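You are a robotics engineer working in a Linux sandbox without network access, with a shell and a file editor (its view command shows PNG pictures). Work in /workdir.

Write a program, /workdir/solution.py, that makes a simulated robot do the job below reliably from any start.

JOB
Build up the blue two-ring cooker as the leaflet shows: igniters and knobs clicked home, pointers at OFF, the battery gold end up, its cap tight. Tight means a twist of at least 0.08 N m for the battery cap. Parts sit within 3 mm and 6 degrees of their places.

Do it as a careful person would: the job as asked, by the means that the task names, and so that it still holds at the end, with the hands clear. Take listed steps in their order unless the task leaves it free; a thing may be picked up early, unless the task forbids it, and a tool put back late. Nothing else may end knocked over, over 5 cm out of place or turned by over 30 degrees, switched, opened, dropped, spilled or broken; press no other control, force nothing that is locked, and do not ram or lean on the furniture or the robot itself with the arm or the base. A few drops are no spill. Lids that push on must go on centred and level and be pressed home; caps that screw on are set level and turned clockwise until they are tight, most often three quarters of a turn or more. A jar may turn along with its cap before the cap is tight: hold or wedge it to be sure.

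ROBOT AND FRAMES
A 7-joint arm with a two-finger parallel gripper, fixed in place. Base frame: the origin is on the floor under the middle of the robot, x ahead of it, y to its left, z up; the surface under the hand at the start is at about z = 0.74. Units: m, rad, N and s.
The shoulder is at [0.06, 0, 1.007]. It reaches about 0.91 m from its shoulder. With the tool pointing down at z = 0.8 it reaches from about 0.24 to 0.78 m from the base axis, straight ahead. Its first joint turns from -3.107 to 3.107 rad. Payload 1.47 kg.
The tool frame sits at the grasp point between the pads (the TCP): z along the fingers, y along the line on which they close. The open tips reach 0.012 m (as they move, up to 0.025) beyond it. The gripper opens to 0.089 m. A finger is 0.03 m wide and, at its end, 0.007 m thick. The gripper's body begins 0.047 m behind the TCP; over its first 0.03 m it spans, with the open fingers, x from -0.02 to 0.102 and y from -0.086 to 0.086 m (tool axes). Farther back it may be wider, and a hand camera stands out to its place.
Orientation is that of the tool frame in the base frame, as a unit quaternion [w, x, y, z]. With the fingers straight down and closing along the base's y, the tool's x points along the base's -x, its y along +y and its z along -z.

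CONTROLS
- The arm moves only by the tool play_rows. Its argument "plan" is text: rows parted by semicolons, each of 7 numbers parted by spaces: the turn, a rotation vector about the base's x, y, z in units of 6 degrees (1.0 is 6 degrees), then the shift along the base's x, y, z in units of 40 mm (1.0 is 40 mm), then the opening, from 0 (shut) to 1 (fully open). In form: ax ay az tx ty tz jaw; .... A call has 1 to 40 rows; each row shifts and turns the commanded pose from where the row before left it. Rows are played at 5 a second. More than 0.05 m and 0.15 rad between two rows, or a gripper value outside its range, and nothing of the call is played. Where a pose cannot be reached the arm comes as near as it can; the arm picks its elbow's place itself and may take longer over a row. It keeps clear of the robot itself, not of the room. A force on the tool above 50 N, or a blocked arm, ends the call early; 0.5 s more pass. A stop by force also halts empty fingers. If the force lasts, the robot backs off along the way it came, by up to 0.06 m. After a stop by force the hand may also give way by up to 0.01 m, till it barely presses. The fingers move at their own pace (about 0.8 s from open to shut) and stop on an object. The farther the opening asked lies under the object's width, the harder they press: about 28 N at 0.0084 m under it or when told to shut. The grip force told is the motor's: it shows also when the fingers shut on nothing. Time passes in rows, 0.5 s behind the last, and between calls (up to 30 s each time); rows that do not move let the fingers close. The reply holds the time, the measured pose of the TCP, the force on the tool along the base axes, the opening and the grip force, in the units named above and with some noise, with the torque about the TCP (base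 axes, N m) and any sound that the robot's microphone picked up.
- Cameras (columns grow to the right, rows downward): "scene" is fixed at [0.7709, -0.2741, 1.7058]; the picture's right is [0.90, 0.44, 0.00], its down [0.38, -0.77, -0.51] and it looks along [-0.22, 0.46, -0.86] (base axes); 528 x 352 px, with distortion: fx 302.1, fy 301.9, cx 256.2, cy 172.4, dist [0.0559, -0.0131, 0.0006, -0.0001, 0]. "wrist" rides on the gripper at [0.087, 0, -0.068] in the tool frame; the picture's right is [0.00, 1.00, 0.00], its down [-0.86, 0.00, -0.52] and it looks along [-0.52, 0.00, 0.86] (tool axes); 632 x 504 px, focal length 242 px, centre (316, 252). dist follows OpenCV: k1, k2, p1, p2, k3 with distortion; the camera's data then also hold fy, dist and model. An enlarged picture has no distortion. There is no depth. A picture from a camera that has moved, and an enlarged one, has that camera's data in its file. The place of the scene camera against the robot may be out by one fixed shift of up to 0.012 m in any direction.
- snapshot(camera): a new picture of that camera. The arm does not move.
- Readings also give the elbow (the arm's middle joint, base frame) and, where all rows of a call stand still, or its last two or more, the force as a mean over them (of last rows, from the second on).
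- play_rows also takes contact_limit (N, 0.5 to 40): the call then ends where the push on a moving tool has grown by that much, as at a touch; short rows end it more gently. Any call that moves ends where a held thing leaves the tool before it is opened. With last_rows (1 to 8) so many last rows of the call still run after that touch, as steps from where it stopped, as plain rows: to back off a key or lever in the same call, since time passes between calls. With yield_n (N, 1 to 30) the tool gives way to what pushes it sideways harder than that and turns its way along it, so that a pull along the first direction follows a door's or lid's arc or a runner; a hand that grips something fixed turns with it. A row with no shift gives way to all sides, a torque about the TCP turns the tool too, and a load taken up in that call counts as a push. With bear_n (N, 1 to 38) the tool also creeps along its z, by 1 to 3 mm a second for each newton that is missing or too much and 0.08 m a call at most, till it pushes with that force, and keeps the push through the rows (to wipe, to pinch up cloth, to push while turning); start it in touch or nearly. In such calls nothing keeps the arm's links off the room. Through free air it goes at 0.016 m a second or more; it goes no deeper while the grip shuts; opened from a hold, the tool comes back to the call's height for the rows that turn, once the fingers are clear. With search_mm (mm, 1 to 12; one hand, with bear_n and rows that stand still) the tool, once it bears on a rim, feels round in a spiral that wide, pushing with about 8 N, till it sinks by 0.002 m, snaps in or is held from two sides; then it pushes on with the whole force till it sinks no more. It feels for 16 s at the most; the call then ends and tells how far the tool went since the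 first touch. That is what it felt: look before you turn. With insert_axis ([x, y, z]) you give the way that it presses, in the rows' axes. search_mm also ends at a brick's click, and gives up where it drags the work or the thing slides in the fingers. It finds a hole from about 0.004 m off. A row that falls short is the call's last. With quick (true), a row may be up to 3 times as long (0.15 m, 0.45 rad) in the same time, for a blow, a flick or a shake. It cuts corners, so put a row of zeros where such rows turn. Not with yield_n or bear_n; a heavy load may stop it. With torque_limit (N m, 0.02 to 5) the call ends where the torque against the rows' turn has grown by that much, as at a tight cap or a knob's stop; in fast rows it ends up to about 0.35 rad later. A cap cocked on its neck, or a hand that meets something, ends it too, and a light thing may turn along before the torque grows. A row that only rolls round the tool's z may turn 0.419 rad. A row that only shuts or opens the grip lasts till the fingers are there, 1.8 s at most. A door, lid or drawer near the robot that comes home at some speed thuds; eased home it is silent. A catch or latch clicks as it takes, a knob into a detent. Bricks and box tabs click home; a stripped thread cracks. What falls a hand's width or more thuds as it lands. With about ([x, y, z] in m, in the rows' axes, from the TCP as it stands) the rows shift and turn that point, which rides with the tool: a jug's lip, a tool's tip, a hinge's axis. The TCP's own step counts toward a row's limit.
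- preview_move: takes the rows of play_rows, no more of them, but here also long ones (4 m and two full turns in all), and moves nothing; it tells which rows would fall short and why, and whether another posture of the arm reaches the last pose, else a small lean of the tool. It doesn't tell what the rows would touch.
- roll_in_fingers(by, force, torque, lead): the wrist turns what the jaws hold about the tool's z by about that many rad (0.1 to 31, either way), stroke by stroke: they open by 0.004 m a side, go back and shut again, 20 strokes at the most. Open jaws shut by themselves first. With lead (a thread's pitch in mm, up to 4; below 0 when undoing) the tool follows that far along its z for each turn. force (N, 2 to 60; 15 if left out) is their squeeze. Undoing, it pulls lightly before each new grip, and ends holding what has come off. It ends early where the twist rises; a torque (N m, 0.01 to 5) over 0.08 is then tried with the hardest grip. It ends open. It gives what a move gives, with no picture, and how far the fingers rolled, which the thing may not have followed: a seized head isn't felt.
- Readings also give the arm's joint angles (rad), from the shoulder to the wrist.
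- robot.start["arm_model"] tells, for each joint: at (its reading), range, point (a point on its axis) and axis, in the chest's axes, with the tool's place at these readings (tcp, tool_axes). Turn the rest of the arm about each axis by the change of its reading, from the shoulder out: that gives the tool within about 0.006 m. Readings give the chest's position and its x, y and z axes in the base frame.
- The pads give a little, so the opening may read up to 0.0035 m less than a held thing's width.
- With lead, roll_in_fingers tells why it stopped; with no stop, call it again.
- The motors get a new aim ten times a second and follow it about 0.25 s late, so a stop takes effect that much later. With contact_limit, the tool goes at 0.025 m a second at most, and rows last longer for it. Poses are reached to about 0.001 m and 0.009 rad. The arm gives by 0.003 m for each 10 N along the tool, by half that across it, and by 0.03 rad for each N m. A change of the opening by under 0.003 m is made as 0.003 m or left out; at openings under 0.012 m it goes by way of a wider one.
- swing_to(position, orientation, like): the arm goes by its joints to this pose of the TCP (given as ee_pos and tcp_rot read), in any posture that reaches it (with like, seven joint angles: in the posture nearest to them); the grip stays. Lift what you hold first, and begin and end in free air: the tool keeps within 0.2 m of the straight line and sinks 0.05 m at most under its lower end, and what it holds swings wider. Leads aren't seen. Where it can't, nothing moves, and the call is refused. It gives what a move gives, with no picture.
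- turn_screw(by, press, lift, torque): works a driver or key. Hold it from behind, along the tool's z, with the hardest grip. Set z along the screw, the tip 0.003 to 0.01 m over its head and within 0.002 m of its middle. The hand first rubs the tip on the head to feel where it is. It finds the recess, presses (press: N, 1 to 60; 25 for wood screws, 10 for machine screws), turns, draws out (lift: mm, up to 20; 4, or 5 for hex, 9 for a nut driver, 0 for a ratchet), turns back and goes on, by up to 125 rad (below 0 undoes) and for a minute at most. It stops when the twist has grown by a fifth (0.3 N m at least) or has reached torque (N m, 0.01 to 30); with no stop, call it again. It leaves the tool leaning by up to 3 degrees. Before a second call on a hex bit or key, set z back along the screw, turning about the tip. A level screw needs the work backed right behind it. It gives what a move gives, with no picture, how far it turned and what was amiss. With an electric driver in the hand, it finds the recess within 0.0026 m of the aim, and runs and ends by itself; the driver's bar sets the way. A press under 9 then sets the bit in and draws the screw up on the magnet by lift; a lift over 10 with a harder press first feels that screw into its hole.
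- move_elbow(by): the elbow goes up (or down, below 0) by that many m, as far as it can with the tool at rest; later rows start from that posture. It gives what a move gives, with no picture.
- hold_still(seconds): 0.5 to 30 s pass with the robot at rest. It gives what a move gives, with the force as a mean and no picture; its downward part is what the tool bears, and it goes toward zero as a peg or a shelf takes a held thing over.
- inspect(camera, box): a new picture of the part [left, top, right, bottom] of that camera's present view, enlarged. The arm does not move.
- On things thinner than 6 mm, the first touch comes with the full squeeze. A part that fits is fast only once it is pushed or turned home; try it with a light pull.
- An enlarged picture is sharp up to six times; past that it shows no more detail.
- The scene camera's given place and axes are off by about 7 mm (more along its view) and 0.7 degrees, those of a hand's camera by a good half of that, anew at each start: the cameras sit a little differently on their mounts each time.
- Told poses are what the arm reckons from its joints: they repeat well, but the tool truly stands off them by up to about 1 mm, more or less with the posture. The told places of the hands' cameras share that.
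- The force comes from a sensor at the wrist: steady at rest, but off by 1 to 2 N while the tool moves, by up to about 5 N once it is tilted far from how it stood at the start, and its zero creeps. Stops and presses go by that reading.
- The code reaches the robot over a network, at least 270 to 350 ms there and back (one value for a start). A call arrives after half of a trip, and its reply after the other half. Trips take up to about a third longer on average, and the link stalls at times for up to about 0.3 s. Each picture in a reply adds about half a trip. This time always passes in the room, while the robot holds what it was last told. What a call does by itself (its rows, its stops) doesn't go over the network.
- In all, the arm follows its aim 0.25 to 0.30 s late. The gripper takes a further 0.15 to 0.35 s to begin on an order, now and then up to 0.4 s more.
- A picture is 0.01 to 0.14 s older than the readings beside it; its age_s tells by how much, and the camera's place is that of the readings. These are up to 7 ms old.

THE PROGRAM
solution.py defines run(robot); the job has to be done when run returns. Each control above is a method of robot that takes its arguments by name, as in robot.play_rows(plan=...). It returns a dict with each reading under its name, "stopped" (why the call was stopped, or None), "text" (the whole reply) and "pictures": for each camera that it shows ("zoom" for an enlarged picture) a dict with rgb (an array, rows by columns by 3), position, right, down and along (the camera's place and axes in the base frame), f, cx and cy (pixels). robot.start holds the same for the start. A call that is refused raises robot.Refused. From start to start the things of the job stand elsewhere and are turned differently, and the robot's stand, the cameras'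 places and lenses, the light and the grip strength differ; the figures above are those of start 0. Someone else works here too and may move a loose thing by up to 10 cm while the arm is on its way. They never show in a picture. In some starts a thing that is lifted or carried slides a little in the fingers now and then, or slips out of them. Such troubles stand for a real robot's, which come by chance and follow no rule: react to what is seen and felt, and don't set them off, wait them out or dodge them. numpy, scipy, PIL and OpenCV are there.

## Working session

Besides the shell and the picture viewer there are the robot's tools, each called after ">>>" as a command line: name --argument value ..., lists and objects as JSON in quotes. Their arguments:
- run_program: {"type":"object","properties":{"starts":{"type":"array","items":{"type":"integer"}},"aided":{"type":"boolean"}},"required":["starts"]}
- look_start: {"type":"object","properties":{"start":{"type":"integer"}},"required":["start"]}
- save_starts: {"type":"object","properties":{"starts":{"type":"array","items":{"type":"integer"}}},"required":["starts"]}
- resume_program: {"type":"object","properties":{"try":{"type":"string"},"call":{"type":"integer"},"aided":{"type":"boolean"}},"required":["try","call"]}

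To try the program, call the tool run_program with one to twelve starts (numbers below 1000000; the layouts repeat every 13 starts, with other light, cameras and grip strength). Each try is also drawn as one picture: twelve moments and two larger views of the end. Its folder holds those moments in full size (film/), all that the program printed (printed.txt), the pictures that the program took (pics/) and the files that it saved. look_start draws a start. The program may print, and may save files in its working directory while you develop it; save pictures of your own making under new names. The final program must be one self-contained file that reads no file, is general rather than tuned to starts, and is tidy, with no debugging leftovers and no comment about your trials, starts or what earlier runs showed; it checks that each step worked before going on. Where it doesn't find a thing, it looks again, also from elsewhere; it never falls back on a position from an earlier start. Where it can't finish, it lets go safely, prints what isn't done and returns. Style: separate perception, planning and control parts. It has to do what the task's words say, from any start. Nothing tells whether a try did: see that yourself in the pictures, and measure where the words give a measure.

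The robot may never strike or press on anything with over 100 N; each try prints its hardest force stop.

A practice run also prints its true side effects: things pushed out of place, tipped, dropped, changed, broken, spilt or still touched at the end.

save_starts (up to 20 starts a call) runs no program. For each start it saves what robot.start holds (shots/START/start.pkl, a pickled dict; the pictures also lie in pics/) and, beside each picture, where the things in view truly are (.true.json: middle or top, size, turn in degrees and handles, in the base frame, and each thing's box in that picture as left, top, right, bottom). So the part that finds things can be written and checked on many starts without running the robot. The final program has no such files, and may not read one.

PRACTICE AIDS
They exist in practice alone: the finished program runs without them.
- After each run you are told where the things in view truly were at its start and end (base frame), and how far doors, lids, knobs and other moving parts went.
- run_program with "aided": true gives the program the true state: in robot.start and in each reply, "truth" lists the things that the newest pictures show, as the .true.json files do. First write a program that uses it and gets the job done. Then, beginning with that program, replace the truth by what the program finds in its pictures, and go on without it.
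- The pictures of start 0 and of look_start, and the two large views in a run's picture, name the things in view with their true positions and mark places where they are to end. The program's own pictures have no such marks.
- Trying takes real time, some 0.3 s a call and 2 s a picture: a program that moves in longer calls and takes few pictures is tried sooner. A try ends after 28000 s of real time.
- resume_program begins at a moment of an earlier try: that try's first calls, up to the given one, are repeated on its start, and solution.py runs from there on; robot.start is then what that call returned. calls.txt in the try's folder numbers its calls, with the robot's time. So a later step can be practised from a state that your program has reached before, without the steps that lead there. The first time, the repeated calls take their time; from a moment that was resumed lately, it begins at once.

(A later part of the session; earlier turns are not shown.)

```bash
cd /workdir; cat src/00_base.py src/10_models.py src/11_grips.py
```

```text
"""Builds up the two-ring cooker in the order of its leaflet.

Sections: geometry, models of the things, perception, planning, control, and the job itself.
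Lengths are in metres and poses are 4 x 4 matrices; only the tables of shapes are in millimetres.
"""
from dataclasses import dataclass, field, replace
from functools import cached_property, lru_cache

import cv2
import numpy as np
from numpy.lib.stride_tricks import sliding_window_view
from scipy.optimize import least_squares
from scipy.spatial.distance import cdist
from scipy.spatial.transform import Rotation

MM = 0.001
DEG = np.pi / 180
X, Y, Z = np.eye(3)
TABLE_HEIGHT = 0.74


class Trouble(Exception):
    """A move did not work out and may be tried anew; the message tells what was seen or felt."""


class Slipped(Trouble):
    """The held part has left the fingers."""


class Stuck(Exception):
    """The job can't go on."""


# ======================================================================================
# Geometry
# ======================================================================================

def turn(vector):
    return Rotation.from_rotvec(vector).as_matrix()


def turn_vector(matrix):
    return Rotation.from_matrix(matrix).as_rotvec()


def pose(position=(0, 0, 0), rotation=None):
    result = np.eye(4)
    result[:3, 3] = position
    if rotation is not None:
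        result[:3, :3] = rotation
    return result


def inverse(frame):
    return pose(-frame[:3, :3].T @ frame[:3, 3], frame[:3, :3].T)


def apply(frame, points):
    return np.asarray(points) @ frame[:3, :3].T + frame[:3, 3]


def carried(frames, points):
    """The points as each of many frames places them."""
    return points @ frames[:, :3, :3].transpose(0, 2, 1) + frames[:, None, :3, 3]


def shifted(frame, offset):
    return pose(frame[:3, 3] + offset, frame[:3, :3])


def nudge(step):
    """The pose of a step given as a shift followed by a rotation vector."""
    return pose(step[:3], turn(step[3:6]))


def unit(vector):
    return vector / (np.linalg.norm(vector, axis=-1, keepdims=True) + 1e-12)


def angle_between(a, b):
    return np.arccos(np.clip(np.sum(unit(a) * unit(b), axis=-1), -1, 1))


def level_direction(azimuth):
    return np.array([np.cos(azimuth), np.sin(azimuth), 0.0])


def direction_at(azimuth, rise):
    return np.cos(rise) * level_direction(azimuth) + np.sin(rise) * Z


def shortest_turn(a, b):
    """The smallest rotation that takes direction a to direction b."""
    axis = np.cross(a, b)
    if np.linalg.norm(axis) < 1e-9:
        axis = np.cross(a, X if abs(a[0]) < 0.9 else Y)
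    return turn(unit(axis) * angle_between(a, b))


def spaced(low, high, step):
    return np.linspace(low, high, max(2, int(np.ceil(abs(high - low) / step)) + 1))


def around(count):
    return np.arange(count) * 2 * np.pi / count


def grid(*axes):
    return np.stack(np.meshgrid(*axes, indexing="ij"), -1).reshape(-1, len(axes))


def box_surface(low, high, step):
    points = grid(*[spaced(a, b, step) for a, b in zip(low, high)])
    return points[(np.isclose(points, low) | np.isclose(points, high)).any(1)]


def round_kernel(radius):
    return cv2.getStructuringElement(cv2.MORPH_ELLIPSE, (2 * radius + 1, 2 * radius + 1))


def ring_kernel(inner, outer):
    """A filter that averages over a ring of cells."""
    distances = np.hypot(*np.mgrid[-outer:outer + 1, -outer:outer + 1])
    ring = np.float32((distances >= inner) & (distances <= outer))
    return ring / ring.sum()


FINGERS_DOWN = np.diag([-1.0, 1.0, -1.0])


# ======================================================================================
# Models: the parts, the cooker and the hand
# ======================================================================================

class Shape:
    """A solid: a (radius, height) profile turned about z, with bars and painted lines on it."""

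    CELL = 0.1 * MM

    def __init__(self, profile, bars=(), lines=()):
        self.profile = np.array(profile, float) * MM
        self.bars = np.array(bars, float).reshape(-1, 2, 3) * MM
        self.lines = np.concatenate([np.array(lines, float).reshape(-1, 2, 3) * MM, self._bar_edges()])
        self.radius = self.profile[:, 0].max()
        self.height = max([self.profile[:, 1].max(), *self.bars[:, 1, 2]])
        self.middle = Z * self.height / 2
        self.size = np.hypot(2 * self.radius, self.height)
        self.grain = float(np.clip(self.size / 70, 0.4 * MM, 1.2 * MM))
        self.cloud = self._surface(self.grain)
        self.sparse = self._surface(max(2 * MM, self.size / 30))
        self._section = self._draw_section()
        self._steps = np.r_[np.arange(0.4, 2.1, 0.4) * MM, spaced(2.5 * MM, self.size, self.size / 45)]

    def _bar_edges(self):
        edges = []
        for bar in self.bars:
            corners = grid(*bar.T)
            edges += [(a, b) for i, a in enumerate(corners) for b in corners[:i] if np.sum(a != b) == 1]
        return np.array(edges).reshape(-1, 2, 3)

    def _surface(self, step):
        points = [box_surface(low, high, step) for low, high in self.bars]
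        for a, b in zip(self.profile, np.roll(self.profile, -1, 0)):
            for share in np.linspace(0, 1, int(np.linalg.norm(b - a) / step) + 1, endpoint=False):
                radius, height = a + share * (b - a)
                angles = around(int(2 * np.pi * radius / step) + 1)
                points.append(np.c_[radius * np.cos(angles), radius * np.sin(angles), 0 * angles + height])
        return np.vstack(points)

    def _draw_section(self):
        section = np.zeros((int(self.height / self.CELL) + 12, int(self.radius / self.CELL) + 6), np.uint8)
        cv2.fillPoly(section, [np.round(self.profile / self.CELL + [0, 5]).astype(np.int32)], 1)
        return cv2.erode(section, np.ones((5, 5)), borderValue=1) > 0

    def contains(self, points):
        rows, columns = self._section.shape
        row = np.clip(points[..., 2] / self.CELL + 5.5, 0, rows - 1).astype(int)
        column = np.minimum(np.hypot(points[..., 0], points[..., 1]) / self.CELL + 0.5, columns - 1).astype(int)
        inside = self._section[row, column]
        for low, high in self.bars + np.array([[0.2 * MM], [-0.2 * MM]]):
            within = np.ones_like(inside)
            for axis in range(3):
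                within &= (points[..., axis] > low[axis]) & (points[..., axis] < high[axis])
            inside |= within
        return inside

    def outline(self, eye, step):
        """Points and tangents of the creases and contours that are seen from the eye."""
        points, tangents = [], []
        lines = list(self.lines)
        distance, azimuth = np.hypot(eye[0], eye[1]), np.arctan2(eye[1], eye[0])
        for (radius, height), (next_radius, next_height) in zip(self.profile, np.roll(self.profile, -1, 0)):
            if radius == 0:
                continue
            angles = around(int(2 * np.pi * radius / step) + 4)
            points.append(np.c_[radius * np.cos(angles), radius * np.sin(angles), 0 * angles + height])
            tangents.append(np.c_[-np.sin(angles), np.cos(angles), 0 * angles])
            if next_radius == radius and next_height > height and distance > radius:
                for side in (1, -1):
                    foot = radius * level_direction(azimuth + side * np.arccos(radius / distance))
                    lines.append((foot + Z * height, foot + Z * next_height))
        for a, b in lines:
            count = int(np.linalg.norm(b - a) / step) + 1
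            points.append(a + np.outer((np.arange(count) + 0.5) / count, b - a))
            tangents.append(np.tile(unit(b - a), (count, 1)))
        points, tangents = np.vstack(points), np.vstack(tangents)
        seen = self.shows(eye, points) & (abs(np.sum(unit(eye - points) * tangents, axis=1)) < 0.97)
        return points[seen], tangents[seen]

    def shows(self, eye, points):
        return ~self.contains(points[:, None] + unit(eye - points)[:, None] * self._steps[:, None]).any(1)

    def on_silhouette(self, eye, points):
        """Whether the line of sight only grazes the solid at each point."""
        return ~self.contains(points[:, None] - unit(eye - points)[:, None] * self._steps[2::2, None]).any(1)


def crown_shape(radius):
    wall, recess, spigot = radius, radius - 6, radius - 7.4
    return Shape([(8.8, 0), (spigot, 0), (spigot, 5.9), (wall, 5.9), (wall, 18), (recess + 1.05, 18),
                  (recess, 16.95), (recess, 11.45), (8.8, 11.45)])


def burner_cap_shape(radius):
    wall, spigot = radius, radius - 6.4
    return Shape([(9.7, 0), (spigot, 0), (spigot, 6), (wall, 6), (wall, 12.35), (wall - 0.7, 13.4), (0, 14.2), (0, 6),
                  (9.7, 6)])


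def support_shape():
    bars = [np.sort(np.round(bar @ turn(Z * azimuth).T, 3), axis=0) for azimuth in around(4)
            for bar in ([(67.7, -2.6, 10), (73.7, 2.6, 43.2)], [(34.6, -2.6, 43.2), (73.7, 2.6, 54.1)])]
    return Shape([(66.4, 0), (73, 0), (73, 10), (66.4, 10)], bars)


def cup_shape(radius):
    return Shape([(0, 0), (radius, 0), (radius, 12), (radius - 3.1, 12), (radius - 4.1, 11), (radius - 4.1, 0.1),
                  (4, 0.1), (4, 6.5), (2.5, 8), (0, 8)])


IGNITER_SHAPE = Shape([(0, 0), (1.7, 0), (2.5, 0.8), (2.5, 7.5), (4.55, 7.5), (4.55, 24.7), (3.5, 25.7),
                       (1.25, 25.7), (1.25, 29), (0, 29)])
TUBE_SHAPE = Shape([(5.4, 0), (8.03, 0), (8.03, 22.1), (5.4, 22.1), (4.4, 21), (4.4, 1.1)])
BATTERY_SHAPE = Shape([(0, 0), (7, 0), (7, 35.7), (7, 48.7), (2.7, 48.9), (2.7, 50.1), (0, 50.1)])
BATTERY_CAP_SHAPE = Shape([(12.3, 0), (14.6, 0), (14.6, 22.9), (13.7, 24.1), (7.9, 24.1), (7.9, 26.5), (0, 27),
                           (0, 22), (11.2, 22), (11.2, 1)])
KNOB_SHAPE = Shape([(3.5, 0), (17.05, 0), (17.05, 7), (0, 7), (0, 6), (3.5, 6)],
                   [[(-16.1, -5.2, 7), (16.1, 5.2, 22)]],
                   [[(3, side, 22.2), (15, side, 22.2)] for side in (-1.35, 1.35)]
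                   + [[(end, -1.35, 22.2), (end, 1.35, 22.2)] for end in (3, 15)])
SOCKET_SHAPE = Shape([(0, 0), (6, 0), (6, 8), (3.7, 8), (2.7, 7), (2.7, 0.1), (0, 0.1)])
SPINDLE_SHAPE = Shape([(0, 0), (3, 0), (3, 11), (2, 12), (0, 12)])
WELL_SHAPE = Shape([(7.7, 0), (10.9, 0), (10.9, 12), (8.95, 12), (7.7, 10.75)])
SMALL_HOLDER_SHAPE = Shape([(2.9, 0), (11, 0), (11, 8.7), (2.9, 8.7)])
LARGE_HOLDER_SHAPE = Shape([(7.8, 0), (13, 0), (13, 13.9), (7.8, 13.9)])
DISC_SHAPE = Shape([(0, 0), (65, 0), (62, 3.7), (0, 3.7)])

# The cooker's frame lies on its panel midway between the spindles: x to the small ring, y to the back.
PANEL_DOTS = np.array([(-112.1, 0.8, 0.1), (-105.1, -20.75, 0.1), (55.9, 0.8, 0.1), (62.9, -20.75, 0.1)]) * MM
BURNERS = np.array([(-84, 121, 4.7), (84, 121, 4.7)]) * MM
SOCKETS = np.array([(-46.6, 121, 4.7), (53.5, 121, 4.7)]) * MM
SPINDLES = np.array([(-84, 0, 0), (84, 0, 0)]) * MM
WELL = np.array([0, 5.0, 0]) * MM
PLATE_LEVEL, BOARD_LEVEL, TABLE_LEVEL = 1 * MM, -52 * MM, -64 * MM
PLATE_OUTLINE = np.array([(-166, 43), (166, 198)]) * MM
BODY_OUTLINE = np.array([(-171, -30), (171, 205)]) * MM
BOARD_OUTLINE = np.array([(-430, -97.2), (430, 222.8)]) * MM
SEARCH_OUTLINE = np.array([(-600, -150), (600, 340)]) * MM
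# Blocks that the arm keeps out of: the gas inlet, the leaning leaflet, and the ends of the table with their things.
KEEP_OUT = ([(np.array([(-25, 205), (25, 240)]) * MM, 0)]
            + [(np.array([(-290, front), (260, 590)]) * MM, level * MM)
               for front, level in ((238, 30), (285, 120), (330, 215))]
            + [(np.array([(left, -140), (left + 170, 590)]) * MM, 20 * MM) for left in (-800, 630)])
CUP_SHAPES = (cup_shape(26.1), cup_shape(19.1))
FIXTURES = ([(shape, at) for shape, at in zip(CUP_SHAPES, BURNERS)] + [(WELL_SHAPE, WELL)]
            + [(SOCKET_SHAPE, at) for at in SOCKETS] + [(SPINDLE_SHAPE, at) for at in SPINDLES]
            + [(DISC_SHAPE, at - Z * DISC_SHAPE.height) for at in BURNERS]
            + [(SMALL_HOLDER_SHAPE, np.array([side * 225.1 * MM, -57.2 * MM, BOARD_LEVEL])) for side in (-1, 1)]
            + [(LARGE_HOLDER_SHAPE, np.array([-60.3 * MM, -72.3 * MM, BOARD_LEVEL]))])


class Hand:
    """The gripper with its camera, in the tool frame."""

    OPEN = 88.8 * MM
    SIDE_ROOM = 3.5 * MM
    HALF_WIDTH = 16.5 * MM
    CORNER = 4 * MM
    THICKNESS = 6.5 * MM
    BODY = np.array([[(-28, -54, -85), (28, 54, -49)], [(-40, -52, -210), (40, 52, -85)],
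                     [(-62, -21, -130), (-35, 21, -80)], [(74, -17, -110), (114, 17, -66)],
                     [(35, -8, -135), (80, 8, -92)]]) * MM

    @staticmethod
    def reach(gap):
        """How far the fingertips stand beyond the TCP; they swing on links."""
        return np.sqrt((54 * MM) ** 2 - (gap / 2 - 9.5 * MM) ** 2) - 28.9 * MM

    @classmethod
    def finger_boxes(cls, gap):
        """Plate, rib and links of both fingers."""
        inner, outer, tip = gap / 2, gap / 2 + cls.THICKNESS, cls.reach(gap)
        right = np.array([[(-cls.HALF_WIDTH, inner, tip - 42 * MM), (cls.HALF_WIDTH, outer, tip)],
                          [(-8.5 * MM, outer, tip - 42 * MM), (8.5 * MM, outer + 6 * MM, tip - 9 * MM)],
                          [(-15 * MM, inner, -60 * MM), (15 * MM, outer + 12 * MM, tip - 40 * MM)],
                          [(-9 * MM, outer, -80 * MM), (9 * MM, outer + 46 * MM - 0.13 * gap, tip - 55 * MM)]])
        return np.concatenate([right, np.sort(right * [1, -1, 1], axis=1)])

    @classmethod
    @lru_cache(maxsize=64)
    def finger_points(cls, gap):
        """Points on the outer ends of the fingers, whose corners are rounded."""
        boxes = cls.finger_boxes(gap)
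        points = np.vstack([box_surface(low, high, 3.3 * MM) for low, high in boxes[[0, 1, 4, 5]]])
        centres = np.c_[np.sign(points[:, 0]) * (cls.HALF_WIDTH - cls.CORNER), points[:, 1],
                        np.full(len(points), cls.reach(gap) - cls.CORNER)]
        corner = (abs(points[:, 0]) > abs(centres[:, 0])) & (points[:, 2] > centres[:, 2])
        points[corner] = centres[corner] + cls.CORNER * unit(points[corner] - centres[corner])
        rim = (abs(points[:, 0]) > cls.HALF_WIDTH - 1e-6) | corner | (points[:, 2] > cls.reach(gap) - 14 * MM)
        return points[rim]

    @classmethod
    @lru_cache(maxsize=64)
    def body_points(cls, gap):
        boxes = np.concatenate([cls.BODY, cls.finger_boxes(gap)[[2, 3, 6, 7]]])
        return np.vstack([box_surface(low, high, 16 * MM) for low, high in boxes])

    @classmethod
    def outer_points(cls, gap):
        return np.vstack([cls.finger_points(gap)[::5], cls.body_points(gap)[::2]])

    @classmethod
    def opening_for(cls, width):
        return max(width + 2 * cls.SIDE_ROOM, 13 * MM)

    @classmethod
    @lru_cache(maxsize=64)
    def closing_points(cls, width):
        """Points on the fingers as they stand open round a thing of that width, and on their tips once shut on it."""
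        shut = cls.finger_points(width)
        return np.vstack([cls.finger_points(cls.opening_for(width)), shut[shut[:, 2] > cls.reach(width) - 3 * MM]])

    @classmethod
    def on_pads(cls, points, gap):
        """Which points lie between the pads, well away from their edges."""
        beyond = np.stack([abs(points[..., 0]) - cls.HALF_WIDTH, points[..., 2] - cls.reach(gap)]) + cls.CORNER
        return (np.hypot(*np.maximum(beyond, 0)) < cls.CORNER - MM) & (points[..., 2] > cls.reach(gap) - 34 * MM)

    @classmethod
    def hides(cls, eye, points, gap, margin):
        """Which of the points the fingers or the palm hide from the eye."""
        boxes = np.concatenate([cls.finger_boxes(gap), cls.BODY[:1]]) + np.array([[-margin], [margin]])
        rays = points - eye
        shares = (boxes[:, :, None] - eye) / np.where(abs(rays) < 1e-9, 1e-9, rays)
        enter, leave = shares.min(1).max(-1), shares.max(1).min(-1)
        return ((enter < leave) & (enter < 1) & (leave > 0)).any(0)


@dataclass(eq=False)
class Handle:
    """Two opposite faces of a part. In each of its `frames` the fingers close along y and bear on the `spots`."""

    width: float
    spots: np.ndarray
    frames: np.ndarray
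    rotations: np.ndarray
    cost: float = 0.0
    whole: bool = False                 # whether the pads must cover all of the spots


def tilted_tools(steepest, rolls=(0,)):
    """Rotations of the tool that close along y and lean by up to that many degrees from straight down."""
    tilts = np.arange(-steepest, steepest + 1, 7.5) * DEG
    return np.array([turn(Y * tilt) @ FINGERS_DOWN @ turn(Z * roll) for roll in rolls for tilt in tilts])


def yawed(count):
    return np.array([pose(rotation=turn(Z * yaw)) for yaw in around(count)])


def wall_handle(radius, low, high, steepest, frames=yawed(24), cost=0.0):
    spots = grid([0], [0], spaced(low, high, 0.5)) * MM
    return Handle(2 * radius * MM, spots, frames, tilted_tools(steepest), cost)


def bar_handle(thickness, lengthwise, upward, steepest, frames):
    spots = grid(spaced(*lengthwise, 2), [0], spaced(*upward, 1.2)) * MM
    return Handle(thickness * MM, spots, frames, tilted_tools(steepest, (0, np.pi)))


def end_handle(length, radius):
    """The two ends of a lying part, by which it can be fetched from beside a wall."""
    spots = grid([-radius, radius], [-length / 2, length / 2], [-radius, radius]) * MM
    frames = yawed(24) @ pose(Z * length / 2 * MM, turn(X * np.pi / 2))
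    rolls = np.array([0, -6, 6, -12, 12, 180, 174, 186, 168, 192]) * DEG
    return Handle(length * MM, spots, frames, tilted_tools(0, rolls), 2.4, whole=True)


class Grips:
    """The ways to hold a part by a handle with one rotation of the tool: the tool's places, and a cost for each."""

    LEAST_HOLD = 3 * MM

    def __init__(self, shape, handle, rotation):
        self.handle, self.rotation = handle, rotation
        reach, spots = Hand.reach(handle.width), handle.spots @ rotation * [1, 0, 1]
        middle, half = spots.mean(0), np.ptp(spots, axis=0) / 2
        step = np.clip(shape.size / 20, 1.25 * MM, 2.5 * MM)
        steps = int((Hand.HALF_WIDTH + half[0]) / step)
        places = middle - grid(np.arange(-steps, steps + 1) * step, [0],
                               reach - np.arange(MM - half[2], max(half[2] + 5 * MM, 14 * MM), max(MM, half[2] / 12)))
        held = Hand.on_pads(spots - places[:, None], handle.width)
        shares = held / np.maximum(1, held.sum(1, keepdims=True))
        centres = shares @ spots
        lengths = np.sqrt(12 * np.maximum(0, shares @ np.sum(spots ** 2, axis=1) - np.sum(centres ** 2, axis=1)))
        cloud = apply(inverse(handle.frames[0]), shape.sparse) @ rotation
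        good = (held.all(1) if handle.whole else lengths > self.LEAST_HOLD) & ~self._strikes(cloud, places)
        off_pad = abs(centres - places)[:, 0] / Hand.HALF_WIDTH
        lever = np.linalg.norm(centres - cloud.mean(0), axis=1)
        weakness = lengths / 0.02 if handle.whole else 12 * MM / np.maximum(lengths, self.LEAST_HOLD)
        costs = handle.cost + weakness + 0.3 * off_pad + lever / 0.1
        self.places, self.costs = places[good] @ rotation.T, costs[good]

    def _strikes(self, cloud, places):
        """Whether the part, given along the tool's axes, is in the way of the hand as that comes to each place."""
        width, margin = self.handle.width, np.array([[-1, 0, -1000], [1, 0, 1]]) * MM
        gaps = [Hand.opening_for(width) + MM] + ([] if self.handle.whole else [width + 2 * MM])
        fingers = [Hand.finger_boxes(gap) + margin for gap in gaps]
        struck = np.zeros(len(places), bool)
        for low, high in np.concatenate([*fingers, Hand.BODY + 8 * margin]):
            beside = cloud[(cloud[:, 1] > low[1]) & (cloud[:, 1] < high[1])]
            across, along = (beside[:, axis] - places[:, axis, None] for axis in (0, 2))
            struck |= ((across > low[0]) & (across < high[0]) & (along < high[2])).any(1)
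        return struck
```

```bash
cd /workdir; cat src/12_kinds.py src/14_terrain.py src/15_kinematics.py
```

```text
def upright(yaws=(0,)):
    return list(turn(np.outer(yaws, Z)))


def leaning(angle, count, yaws=(0,), sweep=2 * np.pi):
    return [turn(level_direction(azimuth) * angle * DEG) @ rotation
            for azimuth in around(count) * sweep / (2 * np.pi) for rotation in upright(yaws)]


def tipped(axis, angle, count):
    """A part turned over about one of its own axes, either way, and facing in `count` directions."""
    return [yaw @ turn(axis * side * angle * DEG) for side in (1, -1) for yaw in upright(around(count))]


def band(radius, heights, count=8):
    return np.array([radius * level_direction(azimuth) + Z * height
                     for height in heights for azimuth in around(count)]) * MM


@dataclass(eq=False)
class Kind:
    """One sort of part: what it looks like, how it may rest and how it can be held."""

    name: str
    shape: Shape
    rests: list                         # the rotations in which it is looked for
    patches: list                       # colours, each with points that have it
    handles: list
    layovers: list                      # sets of rotations in which it can be set down, the seat's neighbour first
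    alike: np.ndarray = field(default_factory=lambda: yawed(24))    # turns that make no difference to it
    count: int = 1
    showiest_height: float = 12 * MM

    @cached_property
    def grips(self):
        every = [Grips(self.shape, handle, rotation) for handle in self.handles for rotation in handle.rotations]
        return [grips for grips in every if len(grips.costs)]

    def middle(self, frame):
        return apply(frame, self.shape.middle)

    def resting(self, rotation, point):
        """Its pose with that rotation, standing on the level of the point with its middle over it."""
        lowest = ((self.shape.sparse - self.shape.middle) @ rotation[2]).min()
        return pose(point - Z * lowest - rotation @ self.shape.middle, rotation)

    def squared(self, frame, cooker):
        """The same pose of a round part with its y level, and along the cooker's where it stands upright."""
        if len(self.alike) < 24:
            return frame
        axis = frame[:3, 2]
        x = unit(np.cross(np.cross(Z, axis) if abs(axis[2]) < 0.99 else cooker[:3, 1], axis))
        return pose(frame[:3, 3], np.c_[x, np.cross(axis, x), axis])


STANDING, LYING = upright(), leaning(90, 12)
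KNOB_YAWS, SUPPORT_YAWS = around(20), around(22) / 4
DISC_RESTS = [rotation for angle, count in ((0, 1), (12, 6), (24, 12), (36, 18), (90, 30), (156, 12), (168, 6), (180, 1))
              for rotation in leaning(angle, count)]
KNOB_RESTS = (upright(KNOB_YAWS) + leaning(27, 10, KNOB_YAWS) + leaning(39, 14, KNOB_YAWS)
              + tipped(Y, 93.6, 20) + tipped(X, 128, 20) + leaning(180, 1, KNOB_YAWS))
SUPPORT_RESTS = upright(SUPPORT_YAWS) + leaning(8.5, 8, SUPPORT_YAWS) + leaning(18, 12, SUPPORT_YAWS[::2])
EITHER_END_UP = np.concatenate([yawed(24), yawed(24) @ pose(Z * TUBE_SHAPE.height, turn(Y * np.pi))])


def crown_kind(name, radius):
    patches = [("pale", np.r_[band(radius - 2.5, [18], 16), band(radius - 3.5, [5.9], 16)])]
    return Kind(name, crown_shape(radius), DISC_RESTS, patches, [wall_handle(radius, 5.9, 18, 142.5)], [STANDING, LYING])


def burner_cap_kind(name, radius):
    patches = [("dark", np.r_[band(radius - 3, [13.5], 16), band(radius - 9, [0], 16)])]
    return Kind(name, burner_cap_shape(radius), DISC_RESTS, patches, [wall_handle(radius, 6, 12.35, 142.5)],
                [STANDING, LYING])


IGNITER = Kind("igniter", IGNITER_SHAPE, STANDING + leaning(90, 36), [("pale", band(4.55, [11, 16, 21]))],
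               [wall_handle(4.55, 7.5, 24.7, 135), wall_handle(2.5, 0.8, 7.5, 135, cost=0.5), end_handle(25.7, 0.5)],
               [LYING], count=2, showiest_height=5 * MM)
TUBE = Kind("mixing tube", TUBE_SHAPE, STANDING + leaning(90, 18, sweep=np.pi),
            [("brass", np.r_[band(8.03, [4, 11, 18]), band(6.7, [0, 22.1])])],
            [wall_handle(8.03, 0, 22.1, 90, EITHER_END_UP), end_handle(22.1, 2.5)], [STANDING, LYING],
            EITHER_END_UP, count=2)
CROWNS = (crown_kind("large crown", 29), crown_kind("small crown", 22))
BURNER_CAPS = (burner_cap_kind("large burner cap", 29), burner_cap_kind("small burner cap", 22))
SUPPORT = Kind("pan support", support_shape(), SUPPORT_RESTS,
               [("dark", np.r_[band(70, [10], 20), band(45, [54.1], 4), band(62, [54.1], 4)])],
               [bar_handle(6, (34.6, 73.7), (43.2, 54.1), 60, yawed(4))], [upright(around(3) / 4)], yawed(4), count=2)
BATTERY = Kind("battery", BATTERY_SHAPE, STANDING + leaning(90, 40) + leaning(180, 1),
               [("green", band(7, [18, 24, 30])), ("brass", np.r_[band(7, [39, 45]), band(5, [48.8])])],
               [wall_handle(7, 0, 48.7, 135), end_handle(50.1, 1)], [STANDING, LYING], showiest_height=25 * MM)
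BATTERY_CAP = Kind("battery cap", BATTERY_CAP_SHAPE, STANDING + leaning(90, 30) + leaning(180, 1),
                   [("red", np.r_[band(14.6, [5, 12, 19]), band(11, [24.1])])],
                   [wall_handle(14.6, 0, 22.9, 135)], [STANDING, LYING])
KNOB = Kind("knob", KNOB_SHAPE, KNOB_RESTS,
            [("dark", np.r_[band(14, [0, 7], 12), np.array([(x, 0, 22) for x in (-13, -9, -5)]) * MM]),
             ("white", np.array([(x, 0, 22) for x in (6, 9, 12)]) * MM)],
            [bar_handle(12, (-16.1, 16.1), (7, 22), 127.5, yawed(1)), wall_handle(17.05, 0, 7, 142.5, cost=3)],
            [upright(around(4)), tipped(Y, 93.6, 6)], yawed(1), count=2)
KINDS = (SUPPORT, *BURNER_CAPS, *CROWNS, BATTERY_CAP, KNOB, BATTERY, TUBE, IGNITER)


@dataclass(eq=False)
class Place:
    """A pose that a part is to be put in, and how the hand may hold it there."""

    frame: np.ndarray
    slack: float = 0.0                  # how far above the pose it may be let go
    slant: float = 90 * DEG             # how far the tool may lean
    on_axis: bool = False               # whether the tool must stand on the part's axis


@dataclass(eq=False)
class Step:
    """One line of the leaflet: a part, its seat in the cooker's frame, and what takes it there."""

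    name: str
    kind: Kind
    seat: Place
    fixture: tuple                      # the shape that takes the part, and its place
    depth: float                        # the part's way from its first touch of the fixture to its seat
    fastening: str = ""                 # "click" or "thread"
    proud: float = 0.0                  # how far it stands above its seat until it is fastened
    covers: "Step" = None               # the step whose part it hides

    def misfit(self, frame):
        """How far a part, in the cooker's frame, is beside and above the seat, and by what angle it is turned."""
        offset = self.kind.middle(frame) - self.kind.middle(self.seat.frame)
        angles = angle_between((frame @ self.kind.alike)[:, :3, 2], Z)
        if len(self.kind.alike) < 24:
            angles = np.maximum(angles, angle_between((frame @ self.kind.alike)[:, :3, 0], self.seat.frame[:3, 0]))
        return np.hypot(*offset[:2]), offset[2], angles.min()


def leaflet_steps():
    def seat(position, slack, slant, yaw=0, on_axis=False):
        return Place(pose(position, turn(Z * yaw * DEG)), slack * MM, slant * DEG, on_axis)

    sides = ("left", "right")
    crown_rise, cap_rise = Z * 6.1 * MM, Z * 18.1 * MM
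    igniters = [Step(f"{side} igniter", IGNITER, seat(at + Z * 0.4 * MM, 2, 50), (SOCKET_SHAPE, at), 7.6 * MM,
                     "click", 1.4 * MM) for side, at in zip(sides, SOCKETS)]
    tubes = [Step(f"{side} mixing tube", TUBE, seat(at, 2, 30), (cup, at), 8 * MM)
             for side, cup, at in zip(sides, CUP_SHAPES, BURNERS)]
    crowns = [Step(kind.name, kind, seat(at + crown_rise, 0, 45), (cup, at), 16 * MM, covers=tube)
              for kind, cup, at, tube in zip(CROWNS, CUP_SHAPES, BURNERS, tubes)]
    caps = [Step(kind.name, kind, seat(at + cap_rise, 2, 45), (crown.kind.shape, at + crown_rise), 6 * MM, covers=crown)
            for kind, at, crown in zip(BURNER_CAPS, BURNERS, crowns)]
    supports = [Step(f"{side} pan support", SUPPORT, seat(np.r_[at[:2], PLATE_LEVEL], 0, 60, 45),
                     (cap.kind.shape, at + cap_rise), 4 * MM) for side, at, cap in zip(sides, BURNERS, caps)]
    battery = Step("battery", BATTERY, seat(WELL - Z * 24 * MM, 12, 45), (WELL_SHAPE, WELL), 36 * MM)
    battery_cap = Step("battery cap", BATTERY_CAP, seat(WELL + Z * 6.2 * MM, 0, 3, on_axis=True), (WELL_SHAPE, WELL),
                       5.8 * MM, "thread", 3.8 * MM, covers=battery)
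    knobs = [Step(f"{side} knob", KNOB, seat(at + Z * 0.8 * MM, 0, 30, 90), (SPINDLE_SHAPE, at), 11.2 * MM,
                  "click", 1.3 * MM) for side, at in zip(sides, SPINDLES)]
    return [*igniters, *tubes, *crowns, *caps, *supports, battery, battery_cap, *knobs]
class Terrain:
    """A map of the heights of all that stands on the table, drawn in the cooker's frame."""

    CORNER = np.array([-0.8, -0.5])
    CELLS = (1600, 1100)
    SIGHT_STEPS = np.geomspace(1.5 * MM, 0.13, 26)

    def __init__(self, cooker, things=()):
        self.cooker, self.to_cooker = cooker, inverse(cooker)
        self.ground = np.full(self.CELLS, TABLE_LEVEL, np.float32)
        for outline, level in ((BOARD_OUTLINE, BOARD_LEVEL), (BODY_OUTLINE, 0), (PLATE_OUTLINE, PLATE_LEVEL)):
            self.ground[self._block(outline)] = level
        heights = self.ground.copy()
        for outline, level in KEEP_OUT:
            heights[self._block(outline)] = level
        self.things = list(things)
        clouds = [shape.cloud + at for shape, at in FIXTURES]
        points = np.vstack(clouds + [apply(self.to_cooker @ frame, shape.cloud) for shape, frame in things])
        np.maximum.at(heights, self._cells(points), points[:, 2].astype(np.float32))
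        self._widened = {0: cv2.morphologyEx(heights, cv2.MORPH_CLOSE, np.ones((3, 3)))}

    def _cells(self, points):
        cells = np.clip(((points[..., :2] - self.CORNER) / MM + 0.5).astype(int), 0, np.array(self.CELLS) - 1)
        return cells[..., 0], cells[..., 1]

    def _block(self, outline):
        return tuple(slice(first, last + 1) for first, last in self._cells(outline))

    def on_ground(self, places):
        """The points on the table, the board or the cooker at these places of the cooker's frame."""
        return apply(self.cooker, np.c_[places, self.ground[self._cells(places)]])

    def is_over_cooker(self, point):
        return self.ground[self._cells(apply(self.to_cooker, point))] > BOARD_LEVEL / 2

    def levels_near(self, point, distance):
        """The heights on which a thing near the point may rest."""
        place = apply(self.to_cooker, point)[:2]
        levels = np.unique(self.ground[self._block(np.array([place - distance, place + distance]))])
        levels = levels[(levels > BOARD_LEVEL / 2) == self.is_over_cooker(point)]
        if levels[-1] > PLATE_LEVEL / 2:
            levels = np.r_[levels, BURNERS[0, 2]]
        return levels + self.cooker[2, 3]

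    def _heights(self, spread):
        if spread not in self._widened:
            kernel = round_kernel(spread) if spread < 8 else np.ones((2 * spread + 1, 2 * spread + 1), np.uint8)
            self._widened[spread] = cv2.dilate(self._widened[0], kernel)
        return self._widened[spread]

    def clearance(self, points, spread=0):
        """How high the points stand over all that lies within `spread` millimetres of them."""
        points = apply(self.to_cooker, points)
        return points[..., 2] - self._heights(spread)[self._cells(points)]

    def room(self, tools, points, spread):
        """The least clearance of points that ride on the tool, for each of the tool's poses."""
        return self.clearance(carried(tools, points), spread).min(1)

    def shifted_room(self, points, shifts, spread):
        """The least clearance of the points, for each shift of them all."""
        points, shifts = apply(self.to_cooker, points), shifts @ self.cooker[:3, :3]
        places = np.ravel_multi_index(self._cells(points), self.CELLS)
        steps = np.round(shifts[:, :2] / MM).astype(int) @ [self.CELLS[1], 1]
        heights = self._heights(spread).take(places + steps[:, None], mode="clip")
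        return (np.float32(points[:, 2]) - heights).min(1) + shifts[:, 2]

    def hides(self, eyes, points, spread=0):
        """Whether something stands between the eyes and the points."""
        sight = points[..., None, :] + unit(eyes - points)[:, None] * self.SIGHT_STEPS[:, None]
        return (self.clearance(sight, spread) < -0.5 * MM).any(1)

    def bare_spots(self):
        """Points on the board and the cooker, and how far the bare flat ground reaches round each."""
        bare = (self._heights(1) - self.ground < 0.5 * MM) & (self.ground > TABLE_LEVEL + MM)
        bare &= self.ground == cv2.erode(self.ground, np.ones((3, 3)))
        radii = cv2.distanceTransform(np.uint8(bare), cv2.DIST_L2, 5) * MM
        places = grid(*[spaced(low, high, 8 * MM) for low, high in BOARD_OUTLINE.T])
        return self.on_ground(places), radii[self._cells(places)]


class Kinematics:
    """The arm as a chain of turning joints. Its methods take many postures or poses at once."""

    JOINT_MARGIN = 0.12

    def __init__(self, start):
        model = start["arm_model"]
        chest = pose(start["chest position"], np.transpose(start["chest axes"]))
        self.rest = np.array(model["at"])
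        self.low, self.high = np.transpose(model["range"]) + [[self.JOINT_MARGIN], [-self.JOINT_MARGIN]]
        self.points = apply(chest, model["point"])
        self.axes = unit(np.array(model["axis"]) @ chest[:3, :3].T)
        self.tool = chest @ pose(model["tcp"], turn(turn_vector(np.transpose(model["tool_axes"]))))
        self.shoulder = self.points[0]
        self._twists = np.zeros((7, 4, 4))
        self._twists[:, :3, :3] = np.cross(np.eye(3), self.axes[:, None])
        self._twists[:, :3, 3] = np.cross(self.points, self.axes)

    def forward(self, joints):
        """The tool's poses, and a point and the direction of each joint's axis."""
        angles = (joints - self.rest)[:, :, None, None]
        links = np.eye(4) + np.sin(angles) * self._twists + (1 - np.cos(angles)) * (self._twists @ self._twists)
        for index in range(1, 7):
            links[:, index] = links[:, index - 1] @ links[:, index]
        points = (links[..., :3, :3] @ self.points[..., None])[..., 0] + links[..., :3, 3]
        return links[:, -1] @ self.tool, points, (links[..., :3, :3] @ self.axes[..., None])[..., 0]

    def solve(self, tools, seeds=None):
        """Postures with the elbow up for the tool's poses, and whether each reaches its pose."""
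        joints = self._seeds(tools) if seeds is None else np.tile(seeds, (len(tools) // len(np.atleast_2d(seeds)), 1))
        for step in range(26):
            reached, points, axes = self.forward(joints)
            twist = turn_vector(tools[:, :3, :3] @ reached[:, :3, :3].transpose(0, 2, 1))
            error = np.c_[tools[:, :3, 3] - reached[:, :3, 3], 0.3 * twist]
            slopes = np.concatenate([np.cross(axes, reached[:, None, :3, 3] - points), 0.3 * axes], 2)
            drift = -joints * [0, 0, 0.3, 0, 0.08, 0, 0] * (step < 18)
            wanted = error - np.einsum("nj,njk->nk", drift, slopes)
            damped = slopes.transpose(0, 2, 1) @ slopes + 3e-4 * np.eye(6)
            change = drift + (slopes @ np.linalg.solve(damped, wanted[..., None]))[..., 0]
            joints = joints + change / np.maximum(1, abs(change).max(1, keepdims=True) / 0.5)
            joints[:, 6] = (joints[:, 6] + np.pi) % (2 * np.pi) - np.pi
            joints[:, :6] = np.clip(joints[:, :6], self.low[:6], self.high[:6])
        return joints, (np.linalg.norm(error, axis=1) < 0.5 * MM) & (abs(joints[:, 6]) < self.high[6])

    def _seeds(self, tools):
        wrists = tools[:, :3, 3] - 0.25 * tools[:, :3, 2] - self.shoulder
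        joints = np.tile([0, 0.3, 0, 1.5, 0, 1.2, 0], (len(tools), 1))
        joints[:, 0] = np.arctan2(wrists[:, 1], wrists[:, 0])
        relative = self.forward(joints)[0][:, :3, :3].transpose(0, 2, 1) @ tools[:, :3, :3]
        roll = np.arctan2(relative[:, 1, 0] - relative[:, 0, 1], relative[:, 0, 0] + relative[:, 1, 1])
        joints[:, 6] = roll * np.sign(self.axes[6] @ self.tool[:3, 2])
        return joints

    @staticmethod
    def strain(joints):
        """How awkward postures are: stretched, leaning back, with a straight or twisted wrist, or near a stop."""
        excess = [abs(joints[:, 2]) - 0.5, -0.45 - joints[:, 1], joints[:, 3] - 2.45, 0.65 - joints[:, 3],
                  abs(joints[:, 4]) - 1.3, 0.45 - abs(joints[:, 5]), joints[:, 5] - 2.5, abs(joints[:, 6]) - 2.6]
        return 2 * np.maximum(0, excess).sum(0)
```

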